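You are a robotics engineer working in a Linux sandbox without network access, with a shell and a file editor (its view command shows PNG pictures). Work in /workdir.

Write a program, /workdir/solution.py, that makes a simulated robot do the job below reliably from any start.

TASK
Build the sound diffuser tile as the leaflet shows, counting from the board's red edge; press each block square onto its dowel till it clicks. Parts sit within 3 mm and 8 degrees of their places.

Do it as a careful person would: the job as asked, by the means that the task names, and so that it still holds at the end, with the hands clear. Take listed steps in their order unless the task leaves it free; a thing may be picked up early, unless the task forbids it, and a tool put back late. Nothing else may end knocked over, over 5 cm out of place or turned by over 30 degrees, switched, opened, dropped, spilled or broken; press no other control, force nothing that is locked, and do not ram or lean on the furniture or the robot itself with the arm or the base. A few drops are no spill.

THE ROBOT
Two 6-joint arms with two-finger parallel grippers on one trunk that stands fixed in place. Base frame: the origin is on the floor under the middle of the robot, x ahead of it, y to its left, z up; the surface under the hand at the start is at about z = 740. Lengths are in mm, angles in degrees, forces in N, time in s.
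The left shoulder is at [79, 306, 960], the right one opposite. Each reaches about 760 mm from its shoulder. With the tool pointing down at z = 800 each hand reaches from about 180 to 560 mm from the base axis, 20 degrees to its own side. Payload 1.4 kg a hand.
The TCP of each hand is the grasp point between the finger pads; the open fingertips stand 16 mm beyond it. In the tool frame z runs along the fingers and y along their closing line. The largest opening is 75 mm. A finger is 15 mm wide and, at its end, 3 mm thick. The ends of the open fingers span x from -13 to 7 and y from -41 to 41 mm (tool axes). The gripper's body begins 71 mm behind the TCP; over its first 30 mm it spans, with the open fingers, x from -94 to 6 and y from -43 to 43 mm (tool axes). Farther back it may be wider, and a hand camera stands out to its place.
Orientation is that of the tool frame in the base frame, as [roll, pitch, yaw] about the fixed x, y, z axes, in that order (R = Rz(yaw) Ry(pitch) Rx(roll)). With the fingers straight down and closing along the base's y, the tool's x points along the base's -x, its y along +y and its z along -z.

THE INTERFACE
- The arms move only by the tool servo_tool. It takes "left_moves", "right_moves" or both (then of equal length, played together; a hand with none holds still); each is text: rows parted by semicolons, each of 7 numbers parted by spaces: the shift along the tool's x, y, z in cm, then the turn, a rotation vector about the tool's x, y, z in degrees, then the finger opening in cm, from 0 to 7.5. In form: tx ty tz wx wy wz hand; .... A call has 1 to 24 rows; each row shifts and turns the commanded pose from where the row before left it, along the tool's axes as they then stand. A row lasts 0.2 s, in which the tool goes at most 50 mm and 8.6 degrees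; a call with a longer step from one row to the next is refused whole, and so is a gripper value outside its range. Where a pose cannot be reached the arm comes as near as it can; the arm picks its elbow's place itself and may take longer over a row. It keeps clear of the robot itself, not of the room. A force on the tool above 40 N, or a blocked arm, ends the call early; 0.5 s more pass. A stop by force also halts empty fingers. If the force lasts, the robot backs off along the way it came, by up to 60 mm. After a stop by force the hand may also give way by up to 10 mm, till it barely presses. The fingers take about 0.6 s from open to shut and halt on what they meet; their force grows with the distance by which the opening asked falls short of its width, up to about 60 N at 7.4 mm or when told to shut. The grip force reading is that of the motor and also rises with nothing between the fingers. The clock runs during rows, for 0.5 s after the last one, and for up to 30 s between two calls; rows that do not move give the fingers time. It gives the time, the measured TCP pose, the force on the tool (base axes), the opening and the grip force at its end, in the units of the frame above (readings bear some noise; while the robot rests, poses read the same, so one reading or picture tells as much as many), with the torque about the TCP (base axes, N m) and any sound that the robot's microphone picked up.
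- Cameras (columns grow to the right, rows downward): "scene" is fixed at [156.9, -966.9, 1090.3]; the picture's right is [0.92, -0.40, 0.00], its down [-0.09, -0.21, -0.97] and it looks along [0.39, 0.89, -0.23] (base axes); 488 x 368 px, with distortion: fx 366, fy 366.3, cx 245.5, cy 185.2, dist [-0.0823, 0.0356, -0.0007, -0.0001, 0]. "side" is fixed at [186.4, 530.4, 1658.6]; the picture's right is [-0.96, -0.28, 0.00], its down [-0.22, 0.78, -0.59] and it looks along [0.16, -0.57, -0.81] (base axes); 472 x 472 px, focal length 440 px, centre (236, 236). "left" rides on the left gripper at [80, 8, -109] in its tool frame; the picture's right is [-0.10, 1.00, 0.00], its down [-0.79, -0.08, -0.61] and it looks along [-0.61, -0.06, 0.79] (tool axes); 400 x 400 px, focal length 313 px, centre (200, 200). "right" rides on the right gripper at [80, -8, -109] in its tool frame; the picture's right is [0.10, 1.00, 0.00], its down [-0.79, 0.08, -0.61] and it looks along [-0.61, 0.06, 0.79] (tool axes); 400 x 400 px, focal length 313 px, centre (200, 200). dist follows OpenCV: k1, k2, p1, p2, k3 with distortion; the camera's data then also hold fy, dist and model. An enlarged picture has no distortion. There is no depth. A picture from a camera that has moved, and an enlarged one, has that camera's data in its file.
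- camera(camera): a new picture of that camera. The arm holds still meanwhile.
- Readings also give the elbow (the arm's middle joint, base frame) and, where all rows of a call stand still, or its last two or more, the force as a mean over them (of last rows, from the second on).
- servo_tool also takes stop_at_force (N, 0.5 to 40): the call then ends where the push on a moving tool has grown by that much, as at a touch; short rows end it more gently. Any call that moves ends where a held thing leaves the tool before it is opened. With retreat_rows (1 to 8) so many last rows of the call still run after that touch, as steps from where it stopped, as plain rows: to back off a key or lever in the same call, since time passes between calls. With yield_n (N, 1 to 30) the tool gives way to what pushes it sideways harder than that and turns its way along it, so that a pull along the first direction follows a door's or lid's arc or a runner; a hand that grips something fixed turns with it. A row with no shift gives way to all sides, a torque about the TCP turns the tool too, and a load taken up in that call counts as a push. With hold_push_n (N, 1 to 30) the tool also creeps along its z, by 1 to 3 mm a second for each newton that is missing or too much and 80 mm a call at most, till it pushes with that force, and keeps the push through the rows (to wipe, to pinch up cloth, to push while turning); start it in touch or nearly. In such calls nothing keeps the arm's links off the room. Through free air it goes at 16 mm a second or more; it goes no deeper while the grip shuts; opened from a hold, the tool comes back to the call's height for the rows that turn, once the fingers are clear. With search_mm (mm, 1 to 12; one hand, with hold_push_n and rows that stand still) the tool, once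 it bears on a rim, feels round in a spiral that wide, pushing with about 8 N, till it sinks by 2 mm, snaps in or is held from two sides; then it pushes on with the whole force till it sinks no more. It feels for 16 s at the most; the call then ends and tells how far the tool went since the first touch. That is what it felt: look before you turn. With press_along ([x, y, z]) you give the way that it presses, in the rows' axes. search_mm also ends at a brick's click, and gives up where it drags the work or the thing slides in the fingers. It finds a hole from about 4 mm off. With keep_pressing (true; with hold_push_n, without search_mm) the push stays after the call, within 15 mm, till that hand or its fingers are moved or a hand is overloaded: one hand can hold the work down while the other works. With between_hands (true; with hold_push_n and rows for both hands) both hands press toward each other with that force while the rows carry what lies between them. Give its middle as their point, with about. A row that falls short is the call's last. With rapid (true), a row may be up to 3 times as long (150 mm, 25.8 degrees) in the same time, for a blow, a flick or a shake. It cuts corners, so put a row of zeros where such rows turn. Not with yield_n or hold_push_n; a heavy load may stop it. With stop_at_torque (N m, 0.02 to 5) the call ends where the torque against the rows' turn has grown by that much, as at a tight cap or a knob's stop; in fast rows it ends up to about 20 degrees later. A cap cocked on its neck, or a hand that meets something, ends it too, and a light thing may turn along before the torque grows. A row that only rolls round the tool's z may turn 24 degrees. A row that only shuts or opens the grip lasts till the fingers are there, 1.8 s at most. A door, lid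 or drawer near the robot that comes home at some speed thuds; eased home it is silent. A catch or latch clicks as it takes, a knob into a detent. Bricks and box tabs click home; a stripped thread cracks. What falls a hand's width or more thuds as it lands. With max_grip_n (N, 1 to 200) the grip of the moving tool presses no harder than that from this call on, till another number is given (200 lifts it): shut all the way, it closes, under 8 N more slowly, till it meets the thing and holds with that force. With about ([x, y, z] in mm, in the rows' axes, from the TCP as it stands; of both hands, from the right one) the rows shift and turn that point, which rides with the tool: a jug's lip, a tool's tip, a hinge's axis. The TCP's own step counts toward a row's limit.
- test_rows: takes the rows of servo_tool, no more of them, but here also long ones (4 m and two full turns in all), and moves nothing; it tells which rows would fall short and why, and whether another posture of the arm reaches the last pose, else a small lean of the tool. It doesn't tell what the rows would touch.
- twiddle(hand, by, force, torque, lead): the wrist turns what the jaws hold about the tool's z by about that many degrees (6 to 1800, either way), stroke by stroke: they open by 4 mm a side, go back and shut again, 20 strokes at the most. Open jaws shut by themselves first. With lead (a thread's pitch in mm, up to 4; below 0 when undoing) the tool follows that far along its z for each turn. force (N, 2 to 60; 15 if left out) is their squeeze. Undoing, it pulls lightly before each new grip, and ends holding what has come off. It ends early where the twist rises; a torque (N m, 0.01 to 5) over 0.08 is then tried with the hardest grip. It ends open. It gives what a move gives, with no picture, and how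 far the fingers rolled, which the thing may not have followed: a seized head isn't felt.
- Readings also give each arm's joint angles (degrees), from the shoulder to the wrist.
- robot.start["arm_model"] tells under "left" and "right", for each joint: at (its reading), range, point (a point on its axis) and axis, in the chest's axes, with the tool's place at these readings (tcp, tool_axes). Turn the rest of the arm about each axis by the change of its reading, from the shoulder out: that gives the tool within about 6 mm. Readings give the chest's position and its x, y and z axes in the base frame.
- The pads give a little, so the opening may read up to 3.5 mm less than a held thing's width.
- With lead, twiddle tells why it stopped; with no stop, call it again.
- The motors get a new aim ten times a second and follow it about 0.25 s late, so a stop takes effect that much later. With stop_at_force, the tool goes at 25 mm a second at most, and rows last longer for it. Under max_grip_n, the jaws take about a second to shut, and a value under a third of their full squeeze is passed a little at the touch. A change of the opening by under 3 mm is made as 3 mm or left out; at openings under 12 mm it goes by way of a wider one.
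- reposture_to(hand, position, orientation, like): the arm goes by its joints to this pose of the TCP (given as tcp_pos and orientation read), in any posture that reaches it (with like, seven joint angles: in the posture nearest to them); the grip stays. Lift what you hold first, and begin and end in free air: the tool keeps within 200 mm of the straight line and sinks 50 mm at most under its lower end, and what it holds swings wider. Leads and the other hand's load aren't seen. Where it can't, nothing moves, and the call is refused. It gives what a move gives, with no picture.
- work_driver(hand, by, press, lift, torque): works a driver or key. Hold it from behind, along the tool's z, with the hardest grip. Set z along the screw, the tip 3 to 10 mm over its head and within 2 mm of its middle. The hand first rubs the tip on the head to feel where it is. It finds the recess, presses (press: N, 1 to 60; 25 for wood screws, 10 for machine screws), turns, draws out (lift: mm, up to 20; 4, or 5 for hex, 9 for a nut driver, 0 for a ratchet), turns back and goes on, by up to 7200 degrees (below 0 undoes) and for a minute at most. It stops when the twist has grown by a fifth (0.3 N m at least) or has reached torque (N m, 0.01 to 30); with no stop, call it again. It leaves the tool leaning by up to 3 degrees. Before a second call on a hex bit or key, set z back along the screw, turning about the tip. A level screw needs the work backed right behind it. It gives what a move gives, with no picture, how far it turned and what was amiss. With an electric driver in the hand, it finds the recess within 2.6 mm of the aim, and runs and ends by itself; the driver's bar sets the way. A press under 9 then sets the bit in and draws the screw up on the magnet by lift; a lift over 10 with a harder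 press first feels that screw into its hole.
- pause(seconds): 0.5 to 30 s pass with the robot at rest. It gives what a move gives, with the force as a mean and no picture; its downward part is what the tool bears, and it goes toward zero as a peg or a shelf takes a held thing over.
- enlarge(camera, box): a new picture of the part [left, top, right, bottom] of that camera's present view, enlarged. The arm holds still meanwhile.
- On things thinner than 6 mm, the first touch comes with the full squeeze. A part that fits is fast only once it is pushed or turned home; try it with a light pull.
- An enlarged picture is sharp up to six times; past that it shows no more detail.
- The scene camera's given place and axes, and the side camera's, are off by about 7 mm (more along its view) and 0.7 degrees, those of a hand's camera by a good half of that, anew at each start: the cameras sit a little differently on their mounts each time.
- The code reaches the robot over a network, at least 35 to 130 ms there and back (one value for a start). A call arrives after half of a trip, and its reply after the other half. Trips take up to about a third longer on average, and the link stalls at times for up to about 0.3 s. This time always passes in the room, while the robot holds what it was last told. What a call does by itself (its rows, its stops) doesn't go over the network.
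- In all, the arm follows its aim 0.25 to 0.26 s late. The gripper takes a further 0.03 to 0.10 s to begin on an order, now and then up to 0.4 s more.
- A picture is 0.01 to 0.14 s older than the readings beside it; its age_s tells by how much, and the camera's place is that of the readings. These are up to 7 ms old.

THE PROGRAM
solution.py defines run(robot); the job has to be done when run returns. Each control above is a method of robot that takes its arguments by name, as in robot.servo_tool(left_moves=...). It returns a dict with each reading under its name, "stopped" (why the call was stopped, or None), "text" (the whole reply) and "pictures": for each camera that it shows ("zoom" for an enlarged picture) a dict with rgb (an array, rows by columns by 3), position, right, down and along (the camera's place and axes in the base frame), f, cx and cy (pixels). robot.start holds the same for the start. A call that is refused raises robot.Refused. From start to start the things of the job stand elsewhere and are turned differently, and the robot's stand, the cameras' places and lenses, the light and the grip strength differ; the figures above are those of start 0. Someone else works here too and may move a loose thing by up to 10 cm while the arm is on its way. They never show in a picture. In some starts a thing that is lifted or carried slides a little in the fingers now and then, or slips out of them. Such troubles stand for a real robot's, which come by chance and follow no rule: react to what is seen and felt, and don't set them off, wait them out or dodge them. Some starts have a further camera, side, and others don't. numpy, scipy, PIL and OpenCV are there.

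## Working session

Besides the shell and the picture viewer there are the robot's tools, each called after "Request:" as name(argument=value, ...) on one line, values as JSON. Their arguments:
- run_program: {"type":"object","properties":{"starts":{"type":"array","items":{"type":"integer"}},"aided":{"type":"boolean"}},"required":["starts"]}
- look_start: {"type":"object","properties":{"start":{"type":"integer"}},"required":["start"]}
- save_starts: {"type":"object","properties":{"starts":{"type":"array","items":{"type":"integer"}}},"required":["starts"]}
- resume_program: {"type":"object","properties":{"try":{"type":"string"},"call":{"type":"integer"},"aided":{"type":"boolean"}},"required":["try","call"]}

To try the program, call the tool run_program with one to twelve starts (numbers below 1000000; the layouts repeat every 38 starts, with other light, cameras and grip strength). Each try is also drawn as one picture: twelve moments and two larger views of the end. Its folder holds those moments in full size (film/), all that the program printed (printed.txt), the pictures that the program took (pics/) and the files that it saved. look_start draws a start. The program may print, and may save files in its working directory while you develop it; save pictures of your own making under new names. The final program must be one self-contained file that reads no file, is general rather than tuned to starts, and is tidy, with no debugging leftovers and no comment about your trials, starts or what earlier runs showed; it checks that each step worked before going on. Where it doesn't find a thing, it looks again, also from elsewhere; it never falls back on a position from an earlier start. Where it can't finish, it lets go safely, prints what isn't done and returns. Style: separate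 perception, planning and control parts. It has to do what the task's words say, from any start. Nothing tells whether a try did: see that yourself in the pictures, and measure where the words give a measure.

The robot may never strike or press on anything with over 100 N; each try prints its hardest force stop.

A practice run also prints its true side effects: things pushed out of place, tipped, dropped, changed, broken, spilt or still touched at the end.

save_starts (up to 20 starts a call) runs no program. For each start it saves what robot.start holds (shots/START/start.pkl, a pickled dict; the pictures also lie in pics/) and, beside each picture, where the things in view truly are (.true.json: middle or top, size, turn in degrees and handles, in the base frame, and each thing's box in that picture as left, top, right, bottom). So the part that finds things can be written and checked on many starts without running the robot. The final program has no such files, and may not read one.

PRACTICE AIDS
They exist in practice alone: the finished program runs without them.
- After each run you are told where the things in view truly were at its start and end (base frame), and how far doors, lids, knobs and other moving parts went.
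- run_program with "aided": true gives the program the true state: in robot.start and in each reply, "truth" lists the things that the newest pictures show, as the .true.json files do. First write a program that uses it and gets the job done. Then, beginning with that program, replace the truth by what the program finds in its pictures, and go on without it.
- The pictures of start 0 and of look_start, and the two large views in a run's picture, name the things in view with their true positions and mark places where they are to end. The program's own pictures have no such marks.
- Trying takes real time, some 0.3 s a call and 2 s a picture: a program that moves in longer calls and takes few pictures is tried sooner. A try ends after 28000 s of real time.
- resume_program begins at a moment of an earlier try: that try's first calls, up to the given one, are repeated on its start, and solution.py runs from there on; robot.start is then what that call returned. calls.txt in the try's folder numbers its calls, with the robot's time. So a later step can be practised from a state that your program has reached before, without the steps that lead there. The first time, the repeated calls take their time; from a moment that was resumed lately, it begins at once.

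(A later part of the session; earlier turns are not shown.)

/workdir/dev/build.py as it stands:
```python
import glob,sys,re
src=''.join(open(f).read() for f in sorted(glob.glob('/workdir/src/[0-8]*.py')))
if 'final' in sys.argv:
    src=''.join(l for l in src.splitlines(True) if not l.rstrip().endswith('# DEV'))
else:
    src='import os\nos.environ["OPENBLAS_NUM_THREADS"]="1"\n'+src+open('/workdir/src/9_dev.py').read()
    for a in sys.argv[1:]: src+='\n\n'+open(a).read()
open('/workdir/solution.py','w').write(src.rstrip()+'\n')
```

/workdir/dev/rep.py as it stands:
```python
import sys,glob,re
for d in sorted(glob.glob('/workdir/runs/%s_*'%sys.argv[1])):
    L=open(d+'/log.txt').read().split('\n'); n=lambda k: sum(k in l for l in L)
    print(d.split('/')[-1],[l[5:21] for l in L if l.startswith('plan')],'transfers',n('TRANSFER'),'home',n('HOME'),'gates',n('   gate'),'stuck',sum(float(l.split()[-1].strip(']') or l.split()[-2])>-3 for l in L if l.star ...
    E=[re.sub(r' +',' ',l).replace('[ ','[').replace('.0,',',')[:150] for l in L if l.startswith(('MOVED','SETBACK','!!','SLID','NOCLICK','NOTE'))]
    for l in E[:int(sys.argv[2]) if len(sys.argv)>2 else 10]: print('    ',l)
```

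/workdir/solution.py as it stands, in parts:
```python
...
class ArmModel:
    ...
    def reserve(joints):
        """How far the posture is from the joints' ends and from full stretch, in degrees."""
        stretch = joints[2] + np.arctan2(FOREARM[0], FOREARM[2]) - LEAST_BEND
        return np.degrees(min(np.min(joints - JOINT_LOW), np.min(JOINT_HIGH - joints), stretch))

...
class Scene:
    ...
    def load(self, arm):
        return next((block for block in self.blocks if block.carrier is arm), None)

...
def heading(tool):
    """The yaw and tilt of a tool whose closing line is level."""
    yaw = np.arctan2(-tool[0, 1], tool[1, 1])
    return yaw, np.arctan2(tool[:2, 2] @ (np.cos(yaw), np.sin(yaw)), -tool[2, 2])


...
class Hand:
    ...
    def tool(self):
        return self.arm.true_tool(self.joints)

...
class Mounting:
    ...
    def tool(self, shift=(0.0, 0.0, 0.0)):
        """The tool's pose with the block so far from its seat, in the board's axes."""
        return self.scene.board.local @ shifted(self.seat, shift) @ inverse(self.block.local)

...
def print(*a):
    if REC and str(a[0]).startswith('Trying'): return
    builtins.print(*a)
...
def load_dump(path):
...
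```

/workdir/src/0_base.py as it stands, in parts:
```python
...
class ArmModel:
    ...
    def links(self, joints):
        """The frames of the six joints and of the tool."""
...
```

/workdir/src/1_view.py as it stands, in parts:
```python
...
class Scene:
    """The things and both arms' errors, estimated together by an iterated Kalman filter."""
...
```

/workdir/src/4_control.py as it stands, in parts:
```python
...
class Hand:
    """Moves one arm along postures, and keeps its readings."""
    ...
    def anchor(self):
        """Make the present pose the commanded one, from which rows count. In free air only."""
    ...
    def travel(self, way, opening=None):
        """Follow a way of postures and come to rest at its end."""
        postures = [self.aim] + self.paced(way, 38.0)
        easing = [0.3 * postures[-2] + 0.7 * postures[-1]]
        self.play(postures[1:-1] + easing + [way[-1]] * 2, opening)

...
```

Request:
run_program(starts=[1,3,7,8,10,12,13,14], aided=true)

```text
start 1: the program ran to its end; ended at 1414 s after 784 calls; force stops 0; side effects: none; picture: runs/016_start1/film.png
truly, at the start (base frame, mm): dowel board middle [372.0, -85.0, 756.0], turned -89.0 degrees; purple block middle [390.0, 205.0, 780.0], turned 153.0 degrees; beige block middle [223.0, -190.0, 755.0], turned 51.0 degrees; grey block middle [304.0, -280.0, 792.0], turned -87.0 degrees; orange block middle [603.0, -356.0, 767.0], turned -127.0 degrees; beige block middle [422.0, -248.0, 755.0], turned -129.0 degrees; grey block middle [369.0, 125.0, 792.0], turned 155.0 degrees; orange block middle [303.0, 61.0, 767.0], turned -20.0 degrees; purple block middle [415.0, -323.0, 780.0], turned 20.0 degrees; orange block middle [219.0, -14.0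, 767.0], turned -50.0 degrees; purple block middle [432.0, 69.0, 780.0], turned -13.0 degrees; beige block middle [212.0, -308.0, 755.0], turned 85.0 degrees; grey block middle [442.0, -414.0, 792.0], turned 116.0 degrees; orange block middle [351.0, -360.0, 767.0], turned 164.0 degrees; beige block middle [490.0, 184.0, 755.0], turned 49.0 degrees; grey block middle [225.0, 161.0, 792.0], turned -30.0 degrees
truly, at the end (base frame, mm): dowel board middle [371.0, -84.0, 756.0], turned -89.0 degrees; purple block middle [352.0, -105.0, 800.0], turned -180.0 degrees; beige block middle [391.0, -24.0, 776.0], turned 3.0 degrees; grey block middle [209.0, 57.0, 759.0], turned -176.0 degrees; orange block middle [311.0, -65.0, 788.0], turned 0.0 degrees; beige block middle [431.0, -64.0, 775.0], turned -89.0 degrees; grey block middle [432.0, -104.0, 813.0], turned -180.0 degrees; orange block middle [432.0, -144.0, 788.0], turned -89.0 degrees; purple block middle [392.0, -144.0, 800.0], turned 90.0 degrees; orange block middle [392.0, -104.0, 788.0], turned 0.0 degrees; purple block middle [431.0, -24.0, 800.0], turned 0.0 degrees; beige block middle [312.0, -105.0, 775.0], turned -179.0 degrees; grey block middle [312.0, -145.0, 813.0], turned -180.0 degrees; orange block middle [351.0, -25.0, 788.0], turned -90.0 degrees; beige block middle [352.0, -145.0, 775.0], turned 90.0 degrees; grey block middle [391.0, -64.0, 813.0], turned -90.0 degrees
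Not finished: no grey block can be brought to the board.

start 3: the program ran to its end; ended at 965 s after 534 calls; force stops 0; side effects: df grey is still touched; picture: runs/016_start3/film.png
truly, at the start (base frame, mm): dowel board middle [393.0, -93.0, 756.0], turned -85.0 degrees; purple block middle [295.0, 64.0, 780.0], turned 39.0 degrees; beige block middle [524.0, 205.0, 755.0], turned 131.0 degrees; grey block middle [654.0, -381.0, 792.0], turned -168.0 degrees; orange block middle [379.0, -253.0, 767.0], turned -125.0 degrees; beige block middle [477.0, -248.0, 755.0], turned 135.0 degrees; grey block middle [460.0, 78.0, 792.0], turned -7.0 degrees; orange block middle [275.0, 173.0, 767.0], turned -132.0 degrees; purple block middle [266.0, -253.0, 780.0], turned -52.0 degrees; orange block middle [395.0, 56.0, 767.0], turned -109.0 degrees; purple block middle [351.0, 133.0, 780.0], turned 64.0 degrees; beige block middle [239.0, -130.0, 755.0], turned 91.0 degrees; grey block middle [470.0, -314.0, 792.0], turned 170.0 degrees; orange block middle [343.0, -341.0, 767.0], turned -135.0 degrees; beige block middle [243.0, -10.0, 755.0], turned -82.0 degrees; grey block middle [413.0, 232.0, 792.0], turned 45.0 degrees
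truly, at the end (base frame, mm): dowel board middle [392.0, -92.0, 756.0], turned -84.0 degrees; purple block middle [374.0, -114.0, 800.0], turned 96.0 degrees; beige block middle [449.0, -67.0, 775.0], turned 95.0 degrees; grey block middle [277.0, 14.0, 978.0], turned -145.0 degrees; orange block middle [457.0, -146.0, 788.0], turned 6.0 degrees; beige block middle [334.0, -118.0, 775.0], turned -174.0 degrees; grey block middle [409.0, -71.0, 813.0], turned 5.0 degrees; orange block middle [366.0, -35.0, 788.0], turned 5.0 degrees; purple block middle [417.0, -150.0, 800.0], turned 5.0 degrees; orange block middle [330.0, -78.0, 788.0], turned -85.0 degrees; purple block middle [445.0, -27.0, 800.0], turned -174.0 degrees; beige block middle [406.0, -31.0, 775.0], turned 95.0 degrees; grey block middle [453.0, -107.0, 813.0], turned 5.0 degrees; orange block middle [413.0, -110.0, 788.0], turned -84.0 degrees; beige block middle [377.0, -154.0, 775.0], turned -85.0 degrees; grey block middle [326.0, -38.0, 813.0], turned 95.0 degrees
Not finished: the board wasn't found.

start 7: the program ran to its end; ended at 1023 s after 543 calls; force stops 0; side effects: none; picture: runs/016_start7/film.png
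truly, at the start (base frame, mm): dowel board middle [473.0, 67.0, 756.0], turned -93.0 degrees; purple block middle [505.0, 284.0, 780.0], turned 137.0 degrees; beige block middle [464.0, 216.0, 755.0], turned -115.0 degrees; grey block middle [325.0, -262.0, 792.0], turned 21.0 degrees; orange block middle [343.0, -163.0, 767.0], turned 52.0 degrees; beige block middle [541.0, -170.0, 755.0], turned 107.0 degrees; grey block middle [413.0, 359.0, 792.0], turned 131.0 degrees; orange block middle [325.0, 235.0, 767.0], turned -63.0 degrees; purple block middle [420.0, -194.0, 780.0], turned -55.0 degrees; orange block middle [392.0, 252.0, 767.0], turned 99.0 degrees; purple block middle [551.0, 379.0, 780.0], turned 101.0 degrees; beige block middle [324.0, -4.0, 755.0], turned -166.0 degrees; grey block middle [634.0, -197.0, 792.0], turned 121.0 degrees; orange block middle [314.0, 110.0, 767.0], turned -44.0 degrees; beige block middle [497.0, -105.0, 755.0], turned 121.0 degrees; grey block middle [610.0, 311.0, 792.0], turned -59.0 degrees
truly, at the end (base frame, mm): dowel board middle [472.0, 66.0, 756.0], turned -92.0 degrees; purple block middle [534.0, 124.0, 800.0], turned 88.0 degrees; beige block middle [494.0, 125.0, 775.0], turned 87.0 degrees; grey block middle [409.0, 9.0, 813.0], turned 87.0 degrees; orange block middle [529.0, 4.0, 788.0], turned 88.0 degrees; beige block middle [411.0, 49.0, 775.0], turned 88.0 degrees; grey block middle [493.0, 86.0, 813.0], turned 178.0 degrees; orange block middle [454.0, 127.0, 788.0], turned -92.0 degrees; purple block middle [489.0, 6.0, 800.0], turned -3.0 degrees; orange block middle [413.0, 89.0, 788.0], turned 87.0 degrees; purple block middle [451.0, 47.0, 800.0], turned 178.0 degrees; beige block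 middle [532.0, 84.0, 775.0], turned 87.0 degrees; grey block middle [414.0, 129.0, 813.0], turned 88.0 degrees; orange block middle [491.0, 46.0, 788.0], turned -93.0 degrees; beige block middle [449.0, 7.0, 775.0], turned -93.0 degrees; grey block middle [531.0, 44.0, 813.0], turned -92.0 degrees
The tile is built.

start 8: the program ran to its end; ended at 1183 s after 649 calls; force stops 0; side effects: none; picture: runs/016_start8/film.png
truly, at the start (base frame, mm): dowel board middle [472.0, -113.0, 756.0], turned -86.0 degrees; purple block middle [567.0, 182.0, 780.0], turned -85.0 degrees; beige block middle [338.0, 231.0, 755.0], turned -131.0 degrees; grey block middle [353.0, -361.0, 792.0], turned -46.0 degrees; orange block middle [314.0, -291.0, 767.0], turned 70.0 degrees; beige block middle [311.0, -167.0, 755.0], turned -36.0 degrees; grey block middle [438.0, 213.0, 792.0], turned -151.0 degrees; orange block middle [313.0, 155.0, 767.0], turned 55.0 degrees; purple block middle [510.0, -307.0, 780.0], turned 80.0 degrees; orange block middle [653.0, 183.0, 767.0], turned -13.0 degrees; purple block middle [423.0, 51.0, 780.0], turned -61.0 degrees; beige block middle [379.0, 118.0, 755.0], turned -77.0 degrees; grey block middle [676.0, -364.0, 792.0], turned 109.0 degrees; orange block middle [446.0, -303.0, 767.0], turned 8.0 degrees; beige block middle [519.0, 113.0, 755.0], turned -59.0 degrees; grey block middle [328.0, -83.0, 792.0], turned -82.0 degrees
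truly, at the end (base frame, mm): dowel board middle [471.0, -113.0, 756.0], turned -86.0 degrees; purple block middle [527.0, -49.0, 800.0], turned 3.0 degrees; beige block middle [456.0, -175.0, 775.0], turned -86.0 degrees; grey block middle [533.0, -129.0, 813.0], turned 4.0 degrees; orange block middle [493.0, -132.0, 788.0], turned 94.0 degrees; beige block middle [530.0, -89.0, 775.0], turned 4.0 degrees; grey block middle [407.0, -58.0, 813.0], turned -86.0 degrees; orange block middle [536.0, -169.0, 788.0], turned 4.0 degrees; purple block middle [453.0, -135.0, 800.0], turned 4.0 degrees; orange block middle [410.0, -98.0, 788.0], turned 4.0 degrees; purple block middle [496.0, -172.0, 800.0], turned 4.0 degrees; beige block middle [487.0, -52.0, 775.0], turned -86.0 degrees; grey block middle [680.0, -368.0, 792.0], turned 115.0 degrees; orange block middle [447.0, -55.0, 788.0], turned 4.0 degrees; beige block middle [413.0, -138.0, 775.0], turned 94.0 degrees; grey block middle [321.0, -428.0, 759.0], turned 168.0 degrees
Not finished: too many steps went wrong.

start 10: the program ran to its end; ended at 617 s after 340 calls; force stops 0; side effects: none; picture: runs/016_start10/film.png
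truly, at the start (base frame, mm): dowel board middle [465.0, -40.0, 756.0], turned -90.0 degrees; purple block middle [405.0, 193.0, 780.0], turned 99.0 degrees; beige block middle [427.0, 255.0, 755.0], turned -25.0 degrees; grey block middle [458.0, -316.0, 792.0], turned -124.0 degrees; orange block middle [317.0, -300.0, 767.0], turned -40.0 degrees; beige block middle [522.0, -229.0, 755.0], turned 24.0 degrees; grey block middle [330.0, 263.0, 792.0], turned -136.0 degrees; orange block middle [338.0, 179.0, 767.0], turned -50.0 degrees; purple block middle [545.0, -303.0, 780.0], turned -144.0 degrees; orange block middle [314.0, -137.0, 767.0], turned -43.0 degrees; purple block middle [320.0, -3.0, 780.0], turned 25.0 degrees; beige block middle [387.0, -306.0, 755.0], turned -4.0 degrees; grey block middle [408.0, -226.0, 792.0], turned -6.0 degrees; orange block middle [346.0, -228.0, 767.0], turned -112.0 degrees; beige block middle [408.0, 123.0, 755.0], turned 18.0 degrees; grey block middle [533.0, 192.0, 792.0], turned 142.0 degrees
truly, at the end (base frame, mm): dowel board middle [465.0, -40.0, 756.0], turned -90.0 degrees; purple block middle [525.0, 20.0, 800.0], turned 90.0 degrees; beige block middle [485.0, 20.0, 775.0], turned 179.0 degrees; grey block middle [458.0, -316.0, 792.0], turned -124.0 degrees; orange block middle [485.0, -60.0, 788.0], turned 90.0 degrees; beige block middle [525.0, -20.0, 775.0], turned -90.0 degrees; grey block middle [330.0, 263.0, 792.0], turned -136.0 degrees; orange block middle [445.0, 20.0, 788.0], turned 0.0 degrees; purple block middle [545.0, -303.0, 780.0], turned -144.0 degrees; orange block middle [525.0, -100.0, 788.0], turned 90.0 degrees; purple block middle [320.0, -3.0, 780.0], turned 25.0 degrees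; beige block middle [445.0, -100.0, 775.0], turned 0.0 degrees; grey block middle [408.0, -226.0, 792.0], turned -6.0 degrees; orange block middle [405.0, -20.0, 788.0], turned 0.0 degrees; beige block middle [405.0, -60.0, 775.0], turned 89.0 degrees; grey block middle [533.0, 192.0, 792.0], turned 142.0 degrees
Not finished: too many steps went wrong.

start 12: the program ran to its end; ended at 1001 s after 570 calls; force stops 0; side effects: none; picture: runs/016_start12/film.png
truly, at the start (base frame, mm): dowel board middle [465.0, -40.0, 756.0], turned -90.0 degrees; purple block middle [446.0, 241.0, 780.0], turned 126.0 degrees; beige block middle [385.0, 104.0, 755.0], turned 126.0 degrees; grey block middle [521.0, -205.0, 792.0], turned 143.0 degrees; orange block middle [418.0, -293.0, 767.0], turned 109.0 degrees; beige block middle [316.0, 36.0, 755.0], turned -75.0 degrees; grey block middle [474.0, 122.0, 792.0], turned -154.0 degrees; orange block middle [362.0, 214.0, 767.0], turned -166.0 degrees; purple block middle [588.0, -308.0, 780.0], turned 112.0 degrees; orange block middle [313.0, -29.0, 767.0], turned 87.0 degrees; purple block middle [310.0, 118.0, 780.0], turned 36.0 degrees; beige block middle [511.0, -277.0, 755.0], turned -2.0 degrees; grey block middle [347.0, -317.0, 792.0], turned -16.0 degrees; orange block middle [317.0, -213.0, 767.0], turned -34.0 degrees; beige block middle [396.0, -204.0, 755.0], turned -35.0 degrees; grey block middle [639.0, 235.0, 792.0], turned -14.0 degrees
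truly, at the end (base frame, mm): dowel board middle [466.0, -41.0, 756.0], turned -89.0 degrees; purple block middle [525.0, 20.0, 800.0], turned 180.0 degrees; beige block middle [446.0, -101.0, 775.0], turned -180.0 degrees; grey block middle [526.0, -60.0, 813.0], turned -179.0 degrees; orange block middle [486.0, -61.0, 788.0], turned 89.0 degrees; beige block middle [485.0, 19.0, 775.0], turned -89.0 degrees; grey block middle [405.0, 18.0, 813.0], turned -90.0 degrees; orange block middle [405.0, -22.0, 788.0], turned 180.0 degrees; purple block middle [446.0, -61.0, 800.0], turned -179.0 degrees; orange block middle [526.0, -100.0, 788.0], turned 91.0 degrees; purple block middle [486.0, -101.0, 800.0], turned -90.0 degrees; beige block middle [406.0, -62.0, 775.0], turned 90.0 degrees; grey block middle [485.0, -21.0, 813.0], turned 0.0 degrees; orange block middle [445.0, 19.0, 788.0], turned -89.0 degrees; beige block middle [525.0, -20.0, 775.0], turned 0.0 degrees; grey block middle [406.0, -102.0, 813.0], turned -90.0 degrees
The tile is built.

start 13: the program ran to its end; ended at 683 s after 359 calls; force stops 1, the hardest at 40 N; side effects: none; picture: runs/016_start13/film.png
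truly, at the start (base frame, mm): dowel board middle [404.0, -48.0, 756.0], turned -94.0 degrees; purple block middle [283.0, 264.0, 780.0], turned -32.0 degrees; beige block middle [349.0, 190.0, 755.0], turned -14.0 degrees; grey block middle [253.0, -48.0, 792.0], turned -67.0 degrees; orange block middle [271.0, -340.0, 767.0], turned 20.0 degrees; beige block middle [448.0, -266.0, 755.0], turned 115.0 degrees; grey block middle [609.0, 248.0, 792.0], turned -76.0 degrees; orange block middle [268.0, 171.0, 767.0], turned -96.0 degrees; purple block middle [294.0, -209.0, 780.0], turned -140.0 degrees; orange block middle [243.0, 67.0, 767.0], turned 102.0 degrees; purple block middle [486.0, 152.0, 780.0], turned 124.0 degrees; beige block middle [486.0, -339.0, 755.0], turned -15.0 degrees; grey block middle [617.0, -264.0, 792.0], turned 106.0 degrees; orange block middle [333.0, -281.0, 767.0], turned -86.0 degrees; beige block middle [468.0, 248.0, 755.0], turned 14.0 degrees; grey block middle [337.0, 124.0, 792.0], turned 78.0 degrees
truly, at the end (base frame, mm): dowel board middle [406.0, -49.0, 756.0], turned -94.0 degrees; purple block middle [283.0, 264.0, 780.0], turned -32.0 degrees; beige block middle [345.0, -65.0, 775.0], turned 176.0 degrees; grey block middle [253.0, -48.0, 792.0], turned -67.0 degrees; orange block middle [390.0, 12.0, 788.0], turned 85.0 degrees; beige block middle [467.0, -33.0, 775.0], turned -94.0 degrees; grey block middle [609.0, 248.0, 792.0], turned -76.0 degrees; orange block middle [261.0, 181.0, 759.0], turned 59.0 degrees; purple block middle [294.0, -209.0, 780.0], turned -140.0 degrees; orange block middle [425.0, -71.0, 789.0], turned -6.0 degrees; purple block middle [486.0, 152.0, 780.0], turned 124.0 degrees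; beige block middle [430.0, 9.0, 775.0], turned 86.0 degrees; grey block middle [617.0, -264.0, 792.0], turned 106.0 degrees; orange block middle [462.0, -113.0, 788.0], turned 86.0 degrees; beige block middle [382.0, -108.0, 775.0], turned 86.0 degrees; grey block middle [337.0, 124.0, 792.0], turned 78.0 degrees
Not finished: no orange block can be brought to the board.

start 14: the program ran to its end; ended at 1028 s after 564 calls; force stops 0; side effects: none; picture: runs/016_start14/film.png
truly, at the start (base frame, mm): dowel board middle [471.0, -123.0, 756.0], turned -94.0 degrees; purple block middle [506.0, 35.0, 780.0], turned 147.0 degrees; beige block middle [360.0, 33.0, 755.0], turned 65.0 degrees; grey block middle [464.0, -386.0, 792.0], turned 90.0 degrees; orange block middle [299.0, -367.0, 767.0], turned -135.0 degrees; beige block middle [542.0, -441.0, 755.0], turned 77.0 degrees; grey block middle [337.0, 166.0, 792.0], turned 45.0 degrees; orange block middle [321.0, -82.0, 767.0], turned -154.0 degrees; purple block middle [332.0, -453.0, 780.0], turned -68.0 degrees; orange block middle [307.0, -148.0, 767.0], turned 76.0 degrees; purple block middle [528.0, 106.0, 780.0], turned 104.0 degrees; beige block middle [317.0, -259.0, 755.0], turned -83.0 degrees; grey block middle [470.0, -306.0, 792.0], turned -1.0 degrees; orange block middle [526.0, -337.0, 767.0], turned -95.0 degrees; beige block middle [408.0, 127.0, 755.0], turned 21.0 degrees; grey block middle [669.0, 134.0, 792.0], turned 34.0 degrees
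truly, at the end (base frame, mm): dowel board middle [471.0, -124.0, 756.0], turned -94.0 degrees; purple block middle [535.0, -69.0, 800.0], turned 176.0 degrees; beige block middle [532.0, -109.0, 775.0], turned 175.0 degrees; grey block middle [529.0, -149.0, 813.0], turned 176.0 degrees; orange block middle [412.0, -100.0, 788.0], turned -95.0 degrees; beige block middle [495.0, -66.0, 775.0], turned -95.0 degrees; grey block middle [492.0, -106.0, 813.0], turned 86.0 degrees; orange block middle [526.0, -189.0, 787.0], turned 175.0 degrees; purple block middle [486.0, -185.0, 800.0], turned 85.0 degrees; orange block middle [455.0, -63.0, 788.0], turned -5.0 degrees; purple block middle [449.0, -143.0, 800.0], turned -4.0 degrees; beige block middle [446.0, -182.0, 775.0], turned -5.0 degrees; grey block middle [415.0, -60.0, 813.0], turned 176.0 degrees; orange block middle [489.0, -146.0, 788.0], turned -94.0 degrees; beige block middle [409.0, -140.0, 775.0], turned -5.0 degrees; grey block middle [406.0, -179.0, 813.0], turned 85.0 degrees
The tile is built.
```

```bash
cd /workdir; python3 dev/rep.py 016 14
```

```text
016_start1 ['pbgobgopo-pbgobg'] transfers 19 home 13 gates 35 stuck 13 thread 14 0 press 17 doubt 4
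     NOCLICK
     SLID 73 294 [0. -3. -0.4] [0.8 0.4 -0.4]
     SETBACK 1020.8 574 the grey block didn't pass its neighbours
     SETBACK 1079.9 611 the grey block didn't pass its neighbours
     SETBACK 1135.2 646 the grey block didn't pass its neighbours
     MOVED 713 1256.2 grey block [209, 57, 759.0] -176.0 90
     SETBACK 1263.0 717 the fingers missed the grey block
     SETBACK 1271.7 724 the grey block isn't where it was
016_start10 ['pbgobgopo-pbgobg'] transfers 16 home 9 gates 9 stuck 1 thread 9 0 press 10 doubt 5
     SLID 36 136 [0.3 -0. -2.8] [0.2 -0.8 -0.1]
     SLID 41 159 [-0. 0.3 -2.9] [-1.6 -0.3 0.1]
     SLID 70 324 [-0.1 -0.1 -2.2] [-3.3 0.4 -0.1]
     SETBACK 604.8 328 no free way for the left arm
     SETBACK 606.9 330 no free way for the left arm
     SETBACK 609.0 332 no free way for the left arm
     SETBACK 611.2 334 no free way for the left arm
     SETBACK 613.2 336 no free way for the left arm
     SETBACK 615.3 338 no free way for the left arm
     SETBACK 617.3 340 no free way for the left arm
016_start12 ['pbgobgopo-pbgobg'] transfers 16 home 14 gates 23 stuck 0 thread 15 0 press 18 doubt 5
     NOCLICK
     SLID 106 500 [-1.1 -2.2 -0.7] [0.8 1.5 0.1]
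016_start13 ['pbgobgopo-pbgobg'] transfers 9 home 6 gates 5 stuck 0 thread 11 4 press 10 doubt 5
     SLID 54 212 [0.1 -0.5 -1.1] [-2.4 0. -0.2]
     MOVED 242 469.9 orange block [269, 173, 769.0] -95.0 5
     MOVED 243 471.9 orange block [270, 187, 774.0] -95.0 27
     MOVED 244 473.1 orange block [266, 186, 769.0] -119.0 63
     !! 244 473.1 stopped in row 4 (right hand): the force on the tool passed its limit at 40 N (the readings are from after the stop); the commanded pose 
     SETBACK 473.1 244 the right arm was stopped in row 4 (right hand): the force on the tool passed its limit at 40 N (the readings are from after the sto
     MOVED 246 475.9 orange block [261, 181, 759.0] 59.0 90
     NOCLICK
     SETBACK 570.6 299 the orange block isn't where it was
016_start14 ['pbgobgopo-pbgobg'] transfers 17 home 15 gates 23 stuck 0 thread 15 0 press 17 doubt 3
     !! 244 450.4 None ['heard: pop, pop']
     SLID 109 520 [-0.4 2.6 -0. ] [0.6 0. -0.4]
016_start3 ['pbgobgopo-pbgobg'] transfers 19 home 14 gates 22 stuck 1 thread 14 0 press 14 doubt 25
     SLID 67 278 [0.1 -1.4 3.4] [1.4 -0.3 -0.4]
     SLID 85 374 [0.3 -1.7 -2.9] [0.2 -0.3 0.2]
     SETBACK 907.8 491 the grey block isn't under the fingers
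     MOVED 498 916.1 grey block [660, -380, 795.0] -171.0 7
     SETBACK 917.5 500 the grey block isn't under the fingers
     SETBACK 923.2 506 no free way for the right arm
     SETBACK 927.1 510 no free way for the right arm
     SLID 115 522 [2.4 -0.1 -1.3] [-0.1 -1.3 -0.4]
016_start7 ['pbgobgopo-pbgobg'] transfers 15 home 15 gates 23 stuck 0 thread 18 3 press 15 doubt 11
016_start8 ['pbgobgopo-pbgobg'] transfers 19 home 13 gates 29 stuck 12 thread 13 0 press 13 doubt 3
     SETBACK 855.9 464 the grey block didn't pass its neighbours
     SETBACK 933.7 505 the grey block didn't pass its neighbours
     SETBACK 1012.9 547 the grey block didn't pass its neighbours
     MOVED 554 1025.4 grey block [321, -428, 759.0] 168.0 90
     MOVED 597 1105.0 grey block [677, -367, 794.0] 109.0 4
     SETBACK 1108.0 599 the fingers missed the grey block
     MOVED 601 1110.2 grey block [680, -369, 794.0] 110.0 4
     MOVED 615 1132.5 grey block [679, -366, 792.0] 112.0 0
     SETBACK 1132.5 615 the fingers missed the grey block
     SETBACK 1159.5 633 the fingers missed the grey block
     SETBACK 1183.2 649 the fingers missed the grey block
```

```bash
cd /workdir && c() { sed -E 's/ +/ /g; s/\[ /[/g' | cut -c1-130; }; grep -B14 NOCLICK runs/016_start1/log.txt | c; echo ----; grep -B14 NOCLICK runs/016_start12/log.txt | c; echo ---; grep -B22 -m1 "didn't pass" runs/016_start1/log.txt | c; echo ---;  grep -B22 -m1 "didn't pass" runs/016_start8/log.txt | c
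```

```text
 sight [-0.2 5. 37.1] tile 251 0.94
 settle 1 [-0.9 0.4 -1.5]
 gate [-2.2 0. 30. ] [-1.6 1.3 -8.6]
 sight [-2.2 2. 16.3] tile 254 0.95
 settle 1 [0.8 1.1 0.2]
 thread 4.0 [0.4 0.5 1.7]
 pressed 21.0 1 [0.3, 2.3, 20.9] [1.4 -0.9 0.3]
 sight [0.3 -0. 0.9] tile 240 0.95
 pressed 24.0 1 [-4.5, -1.5, 23.9] [1.6 -1. 0.5]
 sight [0.4 0.4 0.8] tile 241 0.94
 pressed 27.0 1 [-4.7, -0.7, 28.0] [1.6 -0.9 0.6]
 sight [0.3 0.4 0.8] tile 243 0.94
 pressed 30.0 1 [-0.8, 1.3, 30.9] [2.2 -0.4 0.9]
 sight [0.3 0.2 0.5] tile 244 0.95
NOCLICK
----
 sight [-1.8 -0. 31.2] tile 375 0.93
 settle 3 [0.3 -0.2 -1.3]
 gate [-2.2 -2.2 30. ] [0.1 -1.7 -11.4]
 sight [-0.3 0.1 15.1] tile 378 0.92
 settle 4 [-0.3 1. -1.6]
 thread 4.0 [0.2 0.5 0.4]
 pressed 21.0 5 [-4.4, -2.3, 19.6] [0.4 0.1 0.7]
 sight [1. -0.7 2.5] tile 386 0.94
 pressed 24.0 5 [-6.8, -1.9, 23.9] [1.4 -0.2 0.9]
 sight [0.7 -0.1 1.2] tile 386 0.94
 pressed 27.0 5 [-5.2, -0.7, 26.4] [1.5 -0.1 1. ]
 sight [0.4 -0.3 1. ] tile 386 0.92
 pressed 30.0 5 [-3.9, -0.1, 27.2] [2.1 0.3 0.9]
 sight [0.8 -0.4 0.6] tile 387 0.94
NOCLICK
---
 settle 4 [-0.5 0.3 -1.6]
 gate [1.2 -2.2 30. ] [-2.1 1.2 -19.1]
 sight [-0.7 2.4 9.3] tile 285 0.95
 settle 5 [-1.5 0.1 -1.8]
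 thread 4.0 [-0.5 1.7 -0.4]
 pressed 21.0 10 [1.0, 0.8, 26.1] [-0.2 -0.1 -0.1]
 HOME
TRANSFER 935.2 526 grey block [489.2 176.3] left [-89.7 15. ] (3, 0) [0.2 15. ]
 settle 4 [-0.8 -1.9 1.7]
 destination tile 118 0.82
 sight [-0.9 -6.5 76.6] tile 231 0.96
 settle 4 [0.6 -1.5 0.7]
 gate [-2.2 -2.2 55. ] [2.6 -8.1 7.7]
 sight [0.1 -5.8 74.2] tile 233 0.96
 settle 5 [2.1 1. 1.9]
 gate [-2.2 -2.2 55. ] [2.7 -10.8 8.1]
 sight [-0.8 -7.5 75.5] tile 232 0.98
 settle 5 [-0.5 1.4 -0.8]
 gate [-2.2 -2.2 55. ] [2.2 -9.7 7.8]
 sight [-2.1 -5.7 74. ] tile 233 0.96
 settle 5 [0.3 -0.9 1.4]
 gate [-2.2 -2.2 55. ] [3.5 -9.8 7.3]
SETBACK 1020.8 574 the grey block didn't pass its neighbours
---
 settle 0 [-0.5 -0.4 -1.4]
 gate [1.2 0. 30. ] [-1.4 -0. -7.2]
 sight [-0.8 -0.8 16.1] tile 240 0.99
 settle 0 [-0.8 -0.8 -1.9]
 thread 4.0 [0.4 -0.6 0.5]
 pressed 21.0 9 [0.4, -0.1, 19.1] [-0.3 -0.2 -0.1]
 HOME
TRANSFER 764.3 416 grey block [319.7 -82.4] right [97. 22.] (1, 1) [93.8 22. ]
 settle 1 [-1.2 -1.1 1. ]
 destination tile 214 0.86
 sight [-27.4 -43.7 126.5] tile 150 0.95
 settle 5 [-9.1 -9.8 -3.1]
 gate [-2.2 0. 105. ] [-27.9 -46.1 9.3]
 sight [-27.1 -43.4 129.6] tile 140 0.95
 settle 5 [-9.6 -8.4 -1.8]
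 gate [-2.2 0. 105. ] [-25.7 -46.9 10.6]
 sight [-25.9 -44. 130.7] tile 141 0.95
 settle 5 [-7.4 -6.4 -1.4]
 gate [-2.2 0. 105. ] [-25.8 -46.2 11.4]
 sight [-26. -43.1 130.7] tile 140 0.96
 settle 5 [-7.5 -7.6 -2.1]
 gate [-2.2 0. 105. ] [-25.9 -44.5 11.2]
SETBACK 855.9 464 the grey block didn't pass its neighbours
```

```bash
cd /workdir && cat > dev/j.py <<'E'
import sys,glob; sys.path.insert(0,'/workdir')
from solution import *
run=sys.argv[1]
for k in range(int(sys.argv[2]),int(sys.argv[3])+1):
    f=glob.glob(f'/workdir/runs/{run}/dump/%03d_*'%k)[0]; sc,v=load_dump(f); L=sc.load(v.arm)
    print(k,v.arm.side,np.degrees(v.joints),'res %.1f'%v.arm.reserve(v.joints),v.tool[:3,3],np.degrees(heading(v.tool)),L)
print('offsets',np.degrees(v.arm.errors[:6]))
E
ls runs/016_start8/dump | wc -l; grep -n "see" runs/016_start8/log.txt | cut -c1-60; python3 dev/j.py 016_start8 100 108; ls runs/016_start1/dump | wc -l;python3 dev/j.py 016_start1 118 126; python3 -c "
import pickle; m=pickle.load(open('shots/8/start.pkl','rb'))['arm_model']['right']; print([(j['at'],j['range']) for j in m['joints']])"; sed -n '440,443p' runs/016_start8/calls.txt | cut -c1-300
```

```text
123
101:   see 57 call 230 weak Board  [ 463.9 -114.8  750. ] 74
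252:   see 119 call 620 weak Board  [ 463.  -114.2  750. ] 3
256:   see 122 call 638 weak Board  [ 463.  -114.2  750. ] 2
100 right [ 23.8  32.7 -32.9  -9.   16.6  70.5] res 7.0 [ 444.4 -128.3  995. ] [93.2 17.2] grey block
101 right [ 23.7  32.5 -32.9  -9.2  16.4  70.4] res 7.2 [ 443.6 -128.5  996. ] [93.1 17.2] grey block
102 right [ 23.7  32.2 -32.1  -9.8  16.4  70.7] res 7.8 [ 443.5 -129.2  994.2] [93.4 17.1] grey block
103 right [ 23.6  32.1 -32.4  -9.8  16.3  70.5] res 7.8 [ 444.7 -129.7  996.2] [93.1 17.1] grey block
104 right [ 24.   32.  -38.2  -6.   15.   70.1] res 4.0 [ 446.1 -130.2 1022.3] [93.  16.7] grey block
105 right [ 25.1  30.1 -29.7 -10.6  15.7  68.9] res 8.6 [ 434.7 -124.5  998.5] [92.9 16.6] grey block
106 right [ 25.1  30.1 -29.7 -10.9  15.   68. ] res 8.9 [ 435.  -125.4  998.3] [92.1 16.1] grey block
107 right [ 25.1  30.4 -30.9 -10.3  14.9  67.9] res 8.3 [ 436.3 -125.5 1001.5] [92.  16.1] grey block
108 right [ 25.1  29.7 -29.9 -10.9  15.1  67.7] res 8.9 [ 435.  -125.2 1001.9] [91.8 16.4] grey block
offsets [-0.2  0.9 -0.   4.2  0.6 -1.4]
142
118 left [-72.7  14.3  -3.4 -22.9  19.1  69. ] res 20.9 [185.2 -37.6 978.1] [-1.4 19.1] grey block
119 left [-55.9  24.6  -5.7 -35.   15.9  52.1] res 33.0 [304.4 -32.1 930. ] [-1.1 19. ] grey block
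120 left [-55.6  24.7  -5.6 -35.   15.9  51.9] res 33.0 [305.6 -30.2 928.5] [-1.  18.7] grey block
121 left [-55.5  24.4  -5.4 -35.   16.   51.8] res 33.0 [305.4 -29.4 929.1] [-1.1 18.8] grey block
122 left [-55.6  24.3  -5.7 -34.8  15.8  51.9] res 32.8 [305.3 -30.3 931.6] [-1.  18.9] grey block
123 left [-72.4  14.   -3.3 -22.8  18.9  68.8] res 20.8 [186.2 -36.1 979.5] [-1.2 18.9] grey block
124 left [-55.7  23.9  -5.2 -35.2  15.6  52. ] res 33.2 [304.5 -30.5 931.9] [-1. 19.] grey block
125 left [-55.4  24.1  -5.  -35.6  15.7  51.7] res 33.6 [306.2 -29.6 929.5] [-1.  18.9] grey block
126 left [-55.6  24.2  -5.2 -35.4  15.8  51.8] res 33.4 [305.5 -30.3 929.8] [-1.1 18.9] grey block
offsets [ 0.1  0.1  0.8  2.8 -2.2  1.5]
440 806.3 s servo_tool
441 808.1 s servo_tool
442 810.0 s servo_tool
443 811.8 s servo_toolTraceback (most recent call last):
  File "<string>", line 2, in <module>
    import pickle; m=pickle.load(open('shots/8/start.pkl','rb'))['arm_model']['right']; print([(j['at'],j['range']) for j in m['joints']])
                                                                                                                             ~^^^^^^^^^^
KeyError: 'joints'
```

```bash
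cd /workdir && cat > exp/e3.py <<'E'
def run(robot):
    import re
    sc=Scene(robot.start); arm=sc.arms['right']; h=Hand(robot,arm); h.anchor()
    print(robot.start['arm_model']['right'].keys() if isinstance(robot.start['arm_model']['right'],dict) else '')
    base=np.radians([-40,10,-15,-20,0,0.])
    def rep(tag):
        d=arm.links(h.joints)[-1][:3,3]-arm.links(h.aim)[-1][:3,3]
        print(tag,d,np.degrees(h.joints-h.aim),[l for l in h.reply['text'].split('\n') if l and not re.match(r'(left|right)_[a-z_ ]+: [\[\d-]|chest|clock',l)])
    h.travel([base]); rep('base')
    for q in ([-40,10,-15,3,0,0],[-40,10,-15,12,0,0],[-40,30,-72,-20,0,0],[-40,30,-76,-20,0,0],[-40,10,-15,-20,0,124],[-40,30,-35,4,16,70]):
        h.travel([np.radians(q)]); rep(q); h.travel([base]); rep('  back')
E
python3 dev/build.py exp/e3.py; python3 -c "
import pickle; m=pickle.load(open('shots/8/start.pkl','rb'))['arm_model']['right']; print(m['at'],m['range'])"
```

```text
[15.68, 12.99, 0.0, 87.39, 79.29, 89.61, 15.67] [[-148.0, 173.0], [-88.0, 118.0], [0.0, 0.0], [2.0, 175.0], [-88.0, 88.0], [2.0, 178.0], [-118.0, 118.0]]
```

Request:
run_program(starts=[8], aided=true)

```text
start 8: the program ran to its end; ended at 36 s after 14 calls; force stops 0; side effects: none; picture: runs/017_start8/film.png
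truly, at the start (base frame, mm): dowel board middle [472.0, -113.0, 756.0], turned -86.0 degrees; purple block middle [567.0, 182.0, 780.0], turned -85.0 degrees; beige block middle [338.0, 231.0, 755.0], turned -131.0 degrees; grey block middle [353.0, -361.0, 792.0], turned -46.0 degrees; orange block middle [314.0, -291.0, 767.0], turned 70.0 degrees; beige block middle [311.0, -167.0, 755.0], turned -36.0 degrees; grey block middle [438.0, 213.0, 792.0], turned -151.0 degrees; orange block middle [313.0, 155.0, 767.0], turned 55.0 degrees; purple block middle [510.0, -307.0, 780.0], turned 80.0 degrees; orange block middle [653.0, 183.0, 767.0], turned -13.0 degrees; purple block middle [423.0, 51.0, 780.0], turned -61.0 degrees; beige block middle [379.0, 118.0, 755.0], turned -77.0 degrees; grey block middle [676.0, -364.0, 792.0], turned 109.0 degrees; orange block middle [446.0, -303.0, 767.0], turned 8.0 degrees; beige block middle [519.0, 113.0, 755.0], turned -59.0 degrees; grey block middle [328.0, -83.0, 792.0], turned -82.0 degrees
truly, at the end (base frame, mm): dowel board middle [472.0, -113.0, 756.0], turned -86.0 degrees; purple block middle [567.0, 182.0, 780.0], turned -85.0 degrees; beige block middle [338.0, 231.0, 755.0], turned -131.0 degrees; grey block middle [353.0, -361.0, 792.0], turned -46.0 degrees; orange block middle [314.0, -291.0, 767.0], turned 70.0 degrees; beige block middle [311.0, -167.0, 755.0], turned -36.0 degrees; grey block middle [438.0, 213.0, 792.0], turned -151.0 degrees; orange block middle [313.0, 155.0, 767.0], turned 55.0 degrees; purple block middle [510.0, -307.0, 780.0], turned 80.0 degrees; orange block middle [653.0, 183.0, 767.0], turned -13.0 degrees; purple block middle [423.0, 51.0, 780.0], turned -61.0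 degrees; beige block middle [379.0, 118.0, 755.0], turned -77.0 degrees; grey block middle [676.0, -364.0, 792.0], turned 109.0 degrees; orange block middle [446.0, -303.0, 767.0], turned 8.0 degrees; beige block middle [519.0, 113.0, 755.0], turned -59.0 degrees; grey block middle [328.0, -83.0, 792.0], turned -82.0 degrees
dict_keys(['at', 'range', 'point', 'axis', 'slides', 'tcp', 'tool_axes'])
base [-0.9  1.7 -2.2] [ 0.1  0.3 -0.1  0.7  0.   0.1] ["right joints allow a turn about the tool's z of: [120.0, -120.0]"]
[-40, 10, -15, 3, 0, 0] [ 20.8 -16.7  -3.1] [ 0.1 -0.1  0.2 -6.5 -0.1 -0.1] ['right hand out of reach, approached as far as the arm can: row 4 (row 4: joint 4 at its end (1 is at the shoulder); short by 13.0 mm and 3.0 degrees)', "right joints allow a turn about the tool's z of: [120.0, -120.0]"]
  back [ 14.7 -11.3   4.2] [ 0.1 -0.1  0.4 -4.9 -0.  -0. ] ["right joints allow a turn about the tool's z of: [120.0, -120.0]"]
[-40, 10, -15, 12, 0, 0] [ 42.8 -38.5 -15. ] [ -0.4  -1.    2.1 -15.6   0.    0.3] ['right hand out of reach, approached as far as the arm can: row 4 (row 4: joint 4 at its end (1 is at the shoulder); short by 7.0 mm and 2.0 degrees)', "right joints allow a turn about the tool's z of: [120.0, -120.0]"]
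  back [ 38.5 -30.5  16.6] [  0.1  -0.6   1.5 -13.6   0.2  -0.3] ["right joints allow a turn about the tool's z of: [120.0, -120.0]"]
[-40, 30, -72, -20, 0, 0] [ 5.4 -4.2 36.2] [ -0.1 -14.6  26.6 -24.5   0.3  -0.1] ["right joints allow a turn about the tool's z of: [120.0, -120.0]"]
  back [ 40.6 -34.   14.3] [  0.   -0.2   1.7 -14.5  -0.   -0. ] ["right joints allow a turn about the tool's z of: [120.0, -120.0]"]
[-40, 30, -76, -20, 0, 0] [ 2.6 -0.  33.1] [  0.3 -18.   33.7 -28.   -0.2  -0.2] ["right joints allow a turn about the tool's z of: [110.0, -110.0]"]
  back [ 40.  -33.   15.9] [  0.1  -0.4   1.5 -14.2  -0.2  -0. ] ["right joints allow a turn about the tool's z of: [120.0, -120.0]"]
[-40, 10, -15, -20, 0, 124] [ 28.6 -27.2  28.8] [  0.1  -0.5   1.1 -13.8  -0.3  -6.5] ['right hand out of reach, approached as far as the arm can: row 17 (row 17: joint 6 at its end (1 is at the shoulder); short by 2.0 mm and 4.0 degrees)', "right joints allow a turn about the tool's z of: [240.0, 0.0]"]
  back [ 44.4 -27.2  18.6] [  0.5  -0.4   1.  -13.8  -0.3  -6.1] ["right joints allow a turn about the tool's z of: [110.0, -130.0]"]
[-40, 30, -35, 4, 16, 70] [ 57.3 -38.2  27. ] [  0.1   3.4 -10.4  -9.7   1.8  -6.1] ["right joints allow a turn about the tool's z of: [10.0, -50.0]"]
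  back [ 44.8 -27.8  16.3] [  0.5  -0.1   1.  -13.8  -0.3  -6.2] ["right joints allow a turn about the tool's z of: [110.0, -130.0]"]
```

```bash
cd /workdir && c() { sed -E 's/ +/ /g; s/\[ /[/g' | cut -c1-150; }; grep -B16 -A26 -m1 "MOVED 242" runs/016_start13/log.txt | c; echo ----; grep TRANSFER runs/016_start10/log.txt | c; echo ---; grep -B8 -A40 -m1 "under the" runs/016_start3/log.txt | c
```

```text
 pressed 21.0 3 [0.8, 1.5, 21.2] [-0.2 -0.3 0.2]
 HOME
TRANSFER 384.9 201 orange block [271.2 -337.7] right [-70.1 15. ] (2, 0) [-3.6 15. ]
 settle 1 [-2. -0.7 -0.1]
SLID 54 212 [0.1 -0.5 -1.1] [-2.4 0. -0.2]
 destination tile 336 0.93
 sight [-2.1 -0.7 35.7] tile 311 0.87
 settle 0 [0.2 -0.8 -1.3]
 gate [0. -2.2 30. ] [-1.8 -3.2 -9.1]
 sight [-3.1 -1.9 16.1] tile 290 0.89
 settle 2 [-0.2 -1.3 0.2]
 thread 4.0 [-0.4 -0.1 1.3]
 pressed 21.0 4 [-0.4, 1.0, 22.0] [0.3 -0.1 0.4]
 HOME
TRANSFER 431.4 226 orange block [262.7 174.7] right [174.4 8. ] (1, 2) [86.2 8. ]
 see 57 call 229 BAD grey None [332.9 128.9 792.5] 2556 0.01 7 0.29 ([337.0, 124.0, 792.0], 0)
MOVED 242 469.9 orange block [269.0, 173.0, 769.0] -95.0 5
MOVED 243 471.9 orange block [270.0, 187.0, 774.0] -95.0 27
MOVED 244 473.1 orange block [266.0, 186.0, 769.0] -119.0 63
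!! 244 473.1 stopped in row 4 (right hand): the force on the tool passed its limit at 40 N (the readings are from after the stop); the commanded pose 
SETBACK 473.1 244 the right arm was stopped in row 4 (right hand): the force on the tool passed its limit at 40 N (the readings are from after the sto
MOVED 246 475.9 orange block [261.0, 181.0, 759.0] 59.0 90
TRANSFER 475.9 246 orange block [238.3 69.9] right [103.1 8. ] (1, 2) [86.2 8. ]
 see 60 call 248 weak orange None [262.9 174.6 767.5] 2169 0.81 21 0.24 ([261.0, 181.0, 759.0], 90)
 settle 3 [-1. 0.3 -0.4]
 destination tile 336 0.90
 sight [-1.5 -3.5 59.9] tile 316 0.88
 settle 3 [-0.7 -0. 0.2]
 gate [-2.2 0. 55. ] [-4.8 -4.2 -9. ]
 sight [-4.2 -2.4 35.1] tile 382 0.93
 settle 2 [0. -0.7 -0.5]
 gate [-2.2 -2.2 30. ] [-4.5 -3.9 -8.7]
 sight [-4.1 -0.9 17.9] tile 365 0.94
 settle 4 [-0.7 -1.6 -0. ]
 thread 4.0 [0.6 -1.4 4.2]
 pressed 21.0 4 [-1.6, 0.5, 21.1] [1. -0.9 1.1]
 sight [1.2 -0.5 2.3] tile 382 0.95
 pressed 24.0 4 [-5.3, 0.7, 24.8] [1.9 -1.3 1.9]
 sight [1.1 -0.7 2.3] tile 385 0.93
 pressed 27.0 4 [-4.3, 1.9, 27.9] [2.3 -0.7 1.8]
 sight [1. -0.7 2.5] tile 389 0.94
 pressed 30.0 4 [-5.2, 1.7, 30.2] [2.7 -0.7 1.9]
 sight [1. -0.4 2.8] tile 395 0.92
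----
TRANSFER 128.4 78 beige block [523.9 -235.2] right [113. 15.] (0, 1) [-0.5 15. ]
TRANSFER 168.7 99 beige block [433.3 249.5] left [64.8 22. ] (1, 0) [-90.6 22. ]
TRANSFER 217.9 124 beige block [388.5 -311.4] right [-4.1 22. ] (2, 3) [-0.4 22. ]
TRANSFER 257.4 145 beige block [413.1 117.1] left [-72.2 15. ] (3, 2) [-0.5 15. ]
TRANSFER 310.4 173 orange block [316.8 -141.4] right [-43.3 15. ] (0, 3) [89.4 15. ]
TRANSFER 355.0 195 orange block [318.7 -304.8] right [-39.8 8. ] (1, 2) [89.3 8. ]
TRANSFER 407.8 224 orange block [343.8 174.6] left [-50.7 22. ] (2, 0) [-0.7 22. ]
TRANSFER 465.0 254 orange block [348.7 -234.2] right [-21.9 28. ] (3, 1) [89.5 28. ]
TRANSFER 517.0 282 purple block [410.9 187.8] left [-82.1 28. ] (0, 0) [-0.7 28. ]
TRANSFER 604.8 328 purple block [547. -310.2] right [-55.4 8. ] (1, 3) [-0.4 8. ]
TRANSFER 606.9 330 purple block [323.9 -7.4] right [114. 8.] (1, 3) [-0.4 8. ]
TRANSFER 609.0 332 purple block [547. -310.2] right [34.6 15. ] (2, 2) [-0.4 15. ]
TRANSFER 611.2 334 purple block [323.9 -7.4] right [114. 15.] (2, 2) [-0.4 15. ]
TRANSFER 613.2 336 purple block [547. -310.2] right [-55.4 8. ] (1, 3) [-0.4 8. ]
TRANSFER 615.3 338 purple block [323.9 -7.4] right [114. 8.] (1, 3) [-0.4 8. ]
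TRANSFER 617.3 340 purple block [547. -310.2] right [34.6 15. ] (2, 2) [-0.4 15. ]
---
 gate [-2.2 -2.2 55. ] [0.1 1.9 -9.2]
 sight [0. 1.7 15.3] tile 325 0.94
 settle 3 [0.3 1.5 -0.6]
 thread 4.0 [0.3 0.7 1.1]
 pressed 21.0 6 [-1.5, 0.5, 18.2] [-0. 0.6 0.5]
 HOME
TRANSFER 894.7 485 grey block [636.7 -386.7] right [12.4 28. ] (3, 3) [95.1 28. ]
 see 106 call 491 BAD grey None [637.4 -386.9 792.5] 13851 0.56 67 0.04 ([653.0, -380.0, 793.0], 1)
SETBACK 907.8 491 the grey block isn't under the fingers
TRANSFER 909.8 493 grey block [637.4 -386.9] right [12.3 28. ] (3, 3) [95.1 28. ]
 see 107 call 495 weak Leaflet [595.3 -111.6 872.5] 18000 1.00 30 0.00 None
 see 107 call 495 BAD grey None [637.4 -386.9 792.5] 7074 0.20 57 0.09 ([653.0, -381.0, 792.0], 0)
MOVED 498 916.1 grey block [660.0, -380.0, 795.0] -171.0 7
 see 109 call 500 BAD grey None [637.9 -386.9 792.5] 13914 0.77 66 0.03 ([658.0, -381.0, 794.0], 5)
SETBACK 917.5 500 the grey block isn't under the fingers
TRANSFER 919.4 502 grey block [637.9 -386.9] right [11.3 28. ] (3, 3) [95.1 28. ]
 see 110 call 504 weak Leaflet [595.3 -111.6 872.5] 17892 1.00 27 0.00 None
 see 110 call 504 BAD grey None [637.9 -386.9 792.5] 7218 0.22 57 0.07 ([653.0, -382.0, 792.0], 0)
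SETBACK 923.2 506 no free way for the right arm
TRANSFER 925.2 508 grey block [637.9 -387.1] right [11.6 28. ] (3, 3) [95.1 28. ]
SETBACK 927.1 510 no free way for the right arm
TRANSFER 929.1 512 grey block [638.2 -387.5] right [11.8 34. ] (3, 3) [95.1 34. ]
 settle 0 [1.4 1.1 -1.5]
SLID 115 522 [2.4 -0.1 -1.3] [-0.1 -1.3 -0.4]
 see 115 call 522 weak Board [376.4 -94.7 750. ] 4041 0.74 57 0.28 ([392.0, -92.0, 756.0], 0)
 see 115 call 522 BAD grey (0, 2) [438.1 -109.3 812.5] 2133 0.52 27 0.07 ([453.0, -107.0, 813.0], 0)
 see 115 call 522 BAD purple (1, 3) [401.6 -152.6 800. ] 3213 0.68 42 0.14 ([417.0, -150.0, 800.0], 0)
 see 115 call 522 BAD orange (0, 3) [441.5 -149.1 787.5] 2340 0.59 27 0.15 ([457.0, -146.0, 788.0], 0)
 see 115 call 522 BAD beige (2, 3) [361.8 -156.3 775. ] 1089 0.56 10 0.30 ([377.0, -154.0, 775.0], 0)
 destination tile 179 0.18
```

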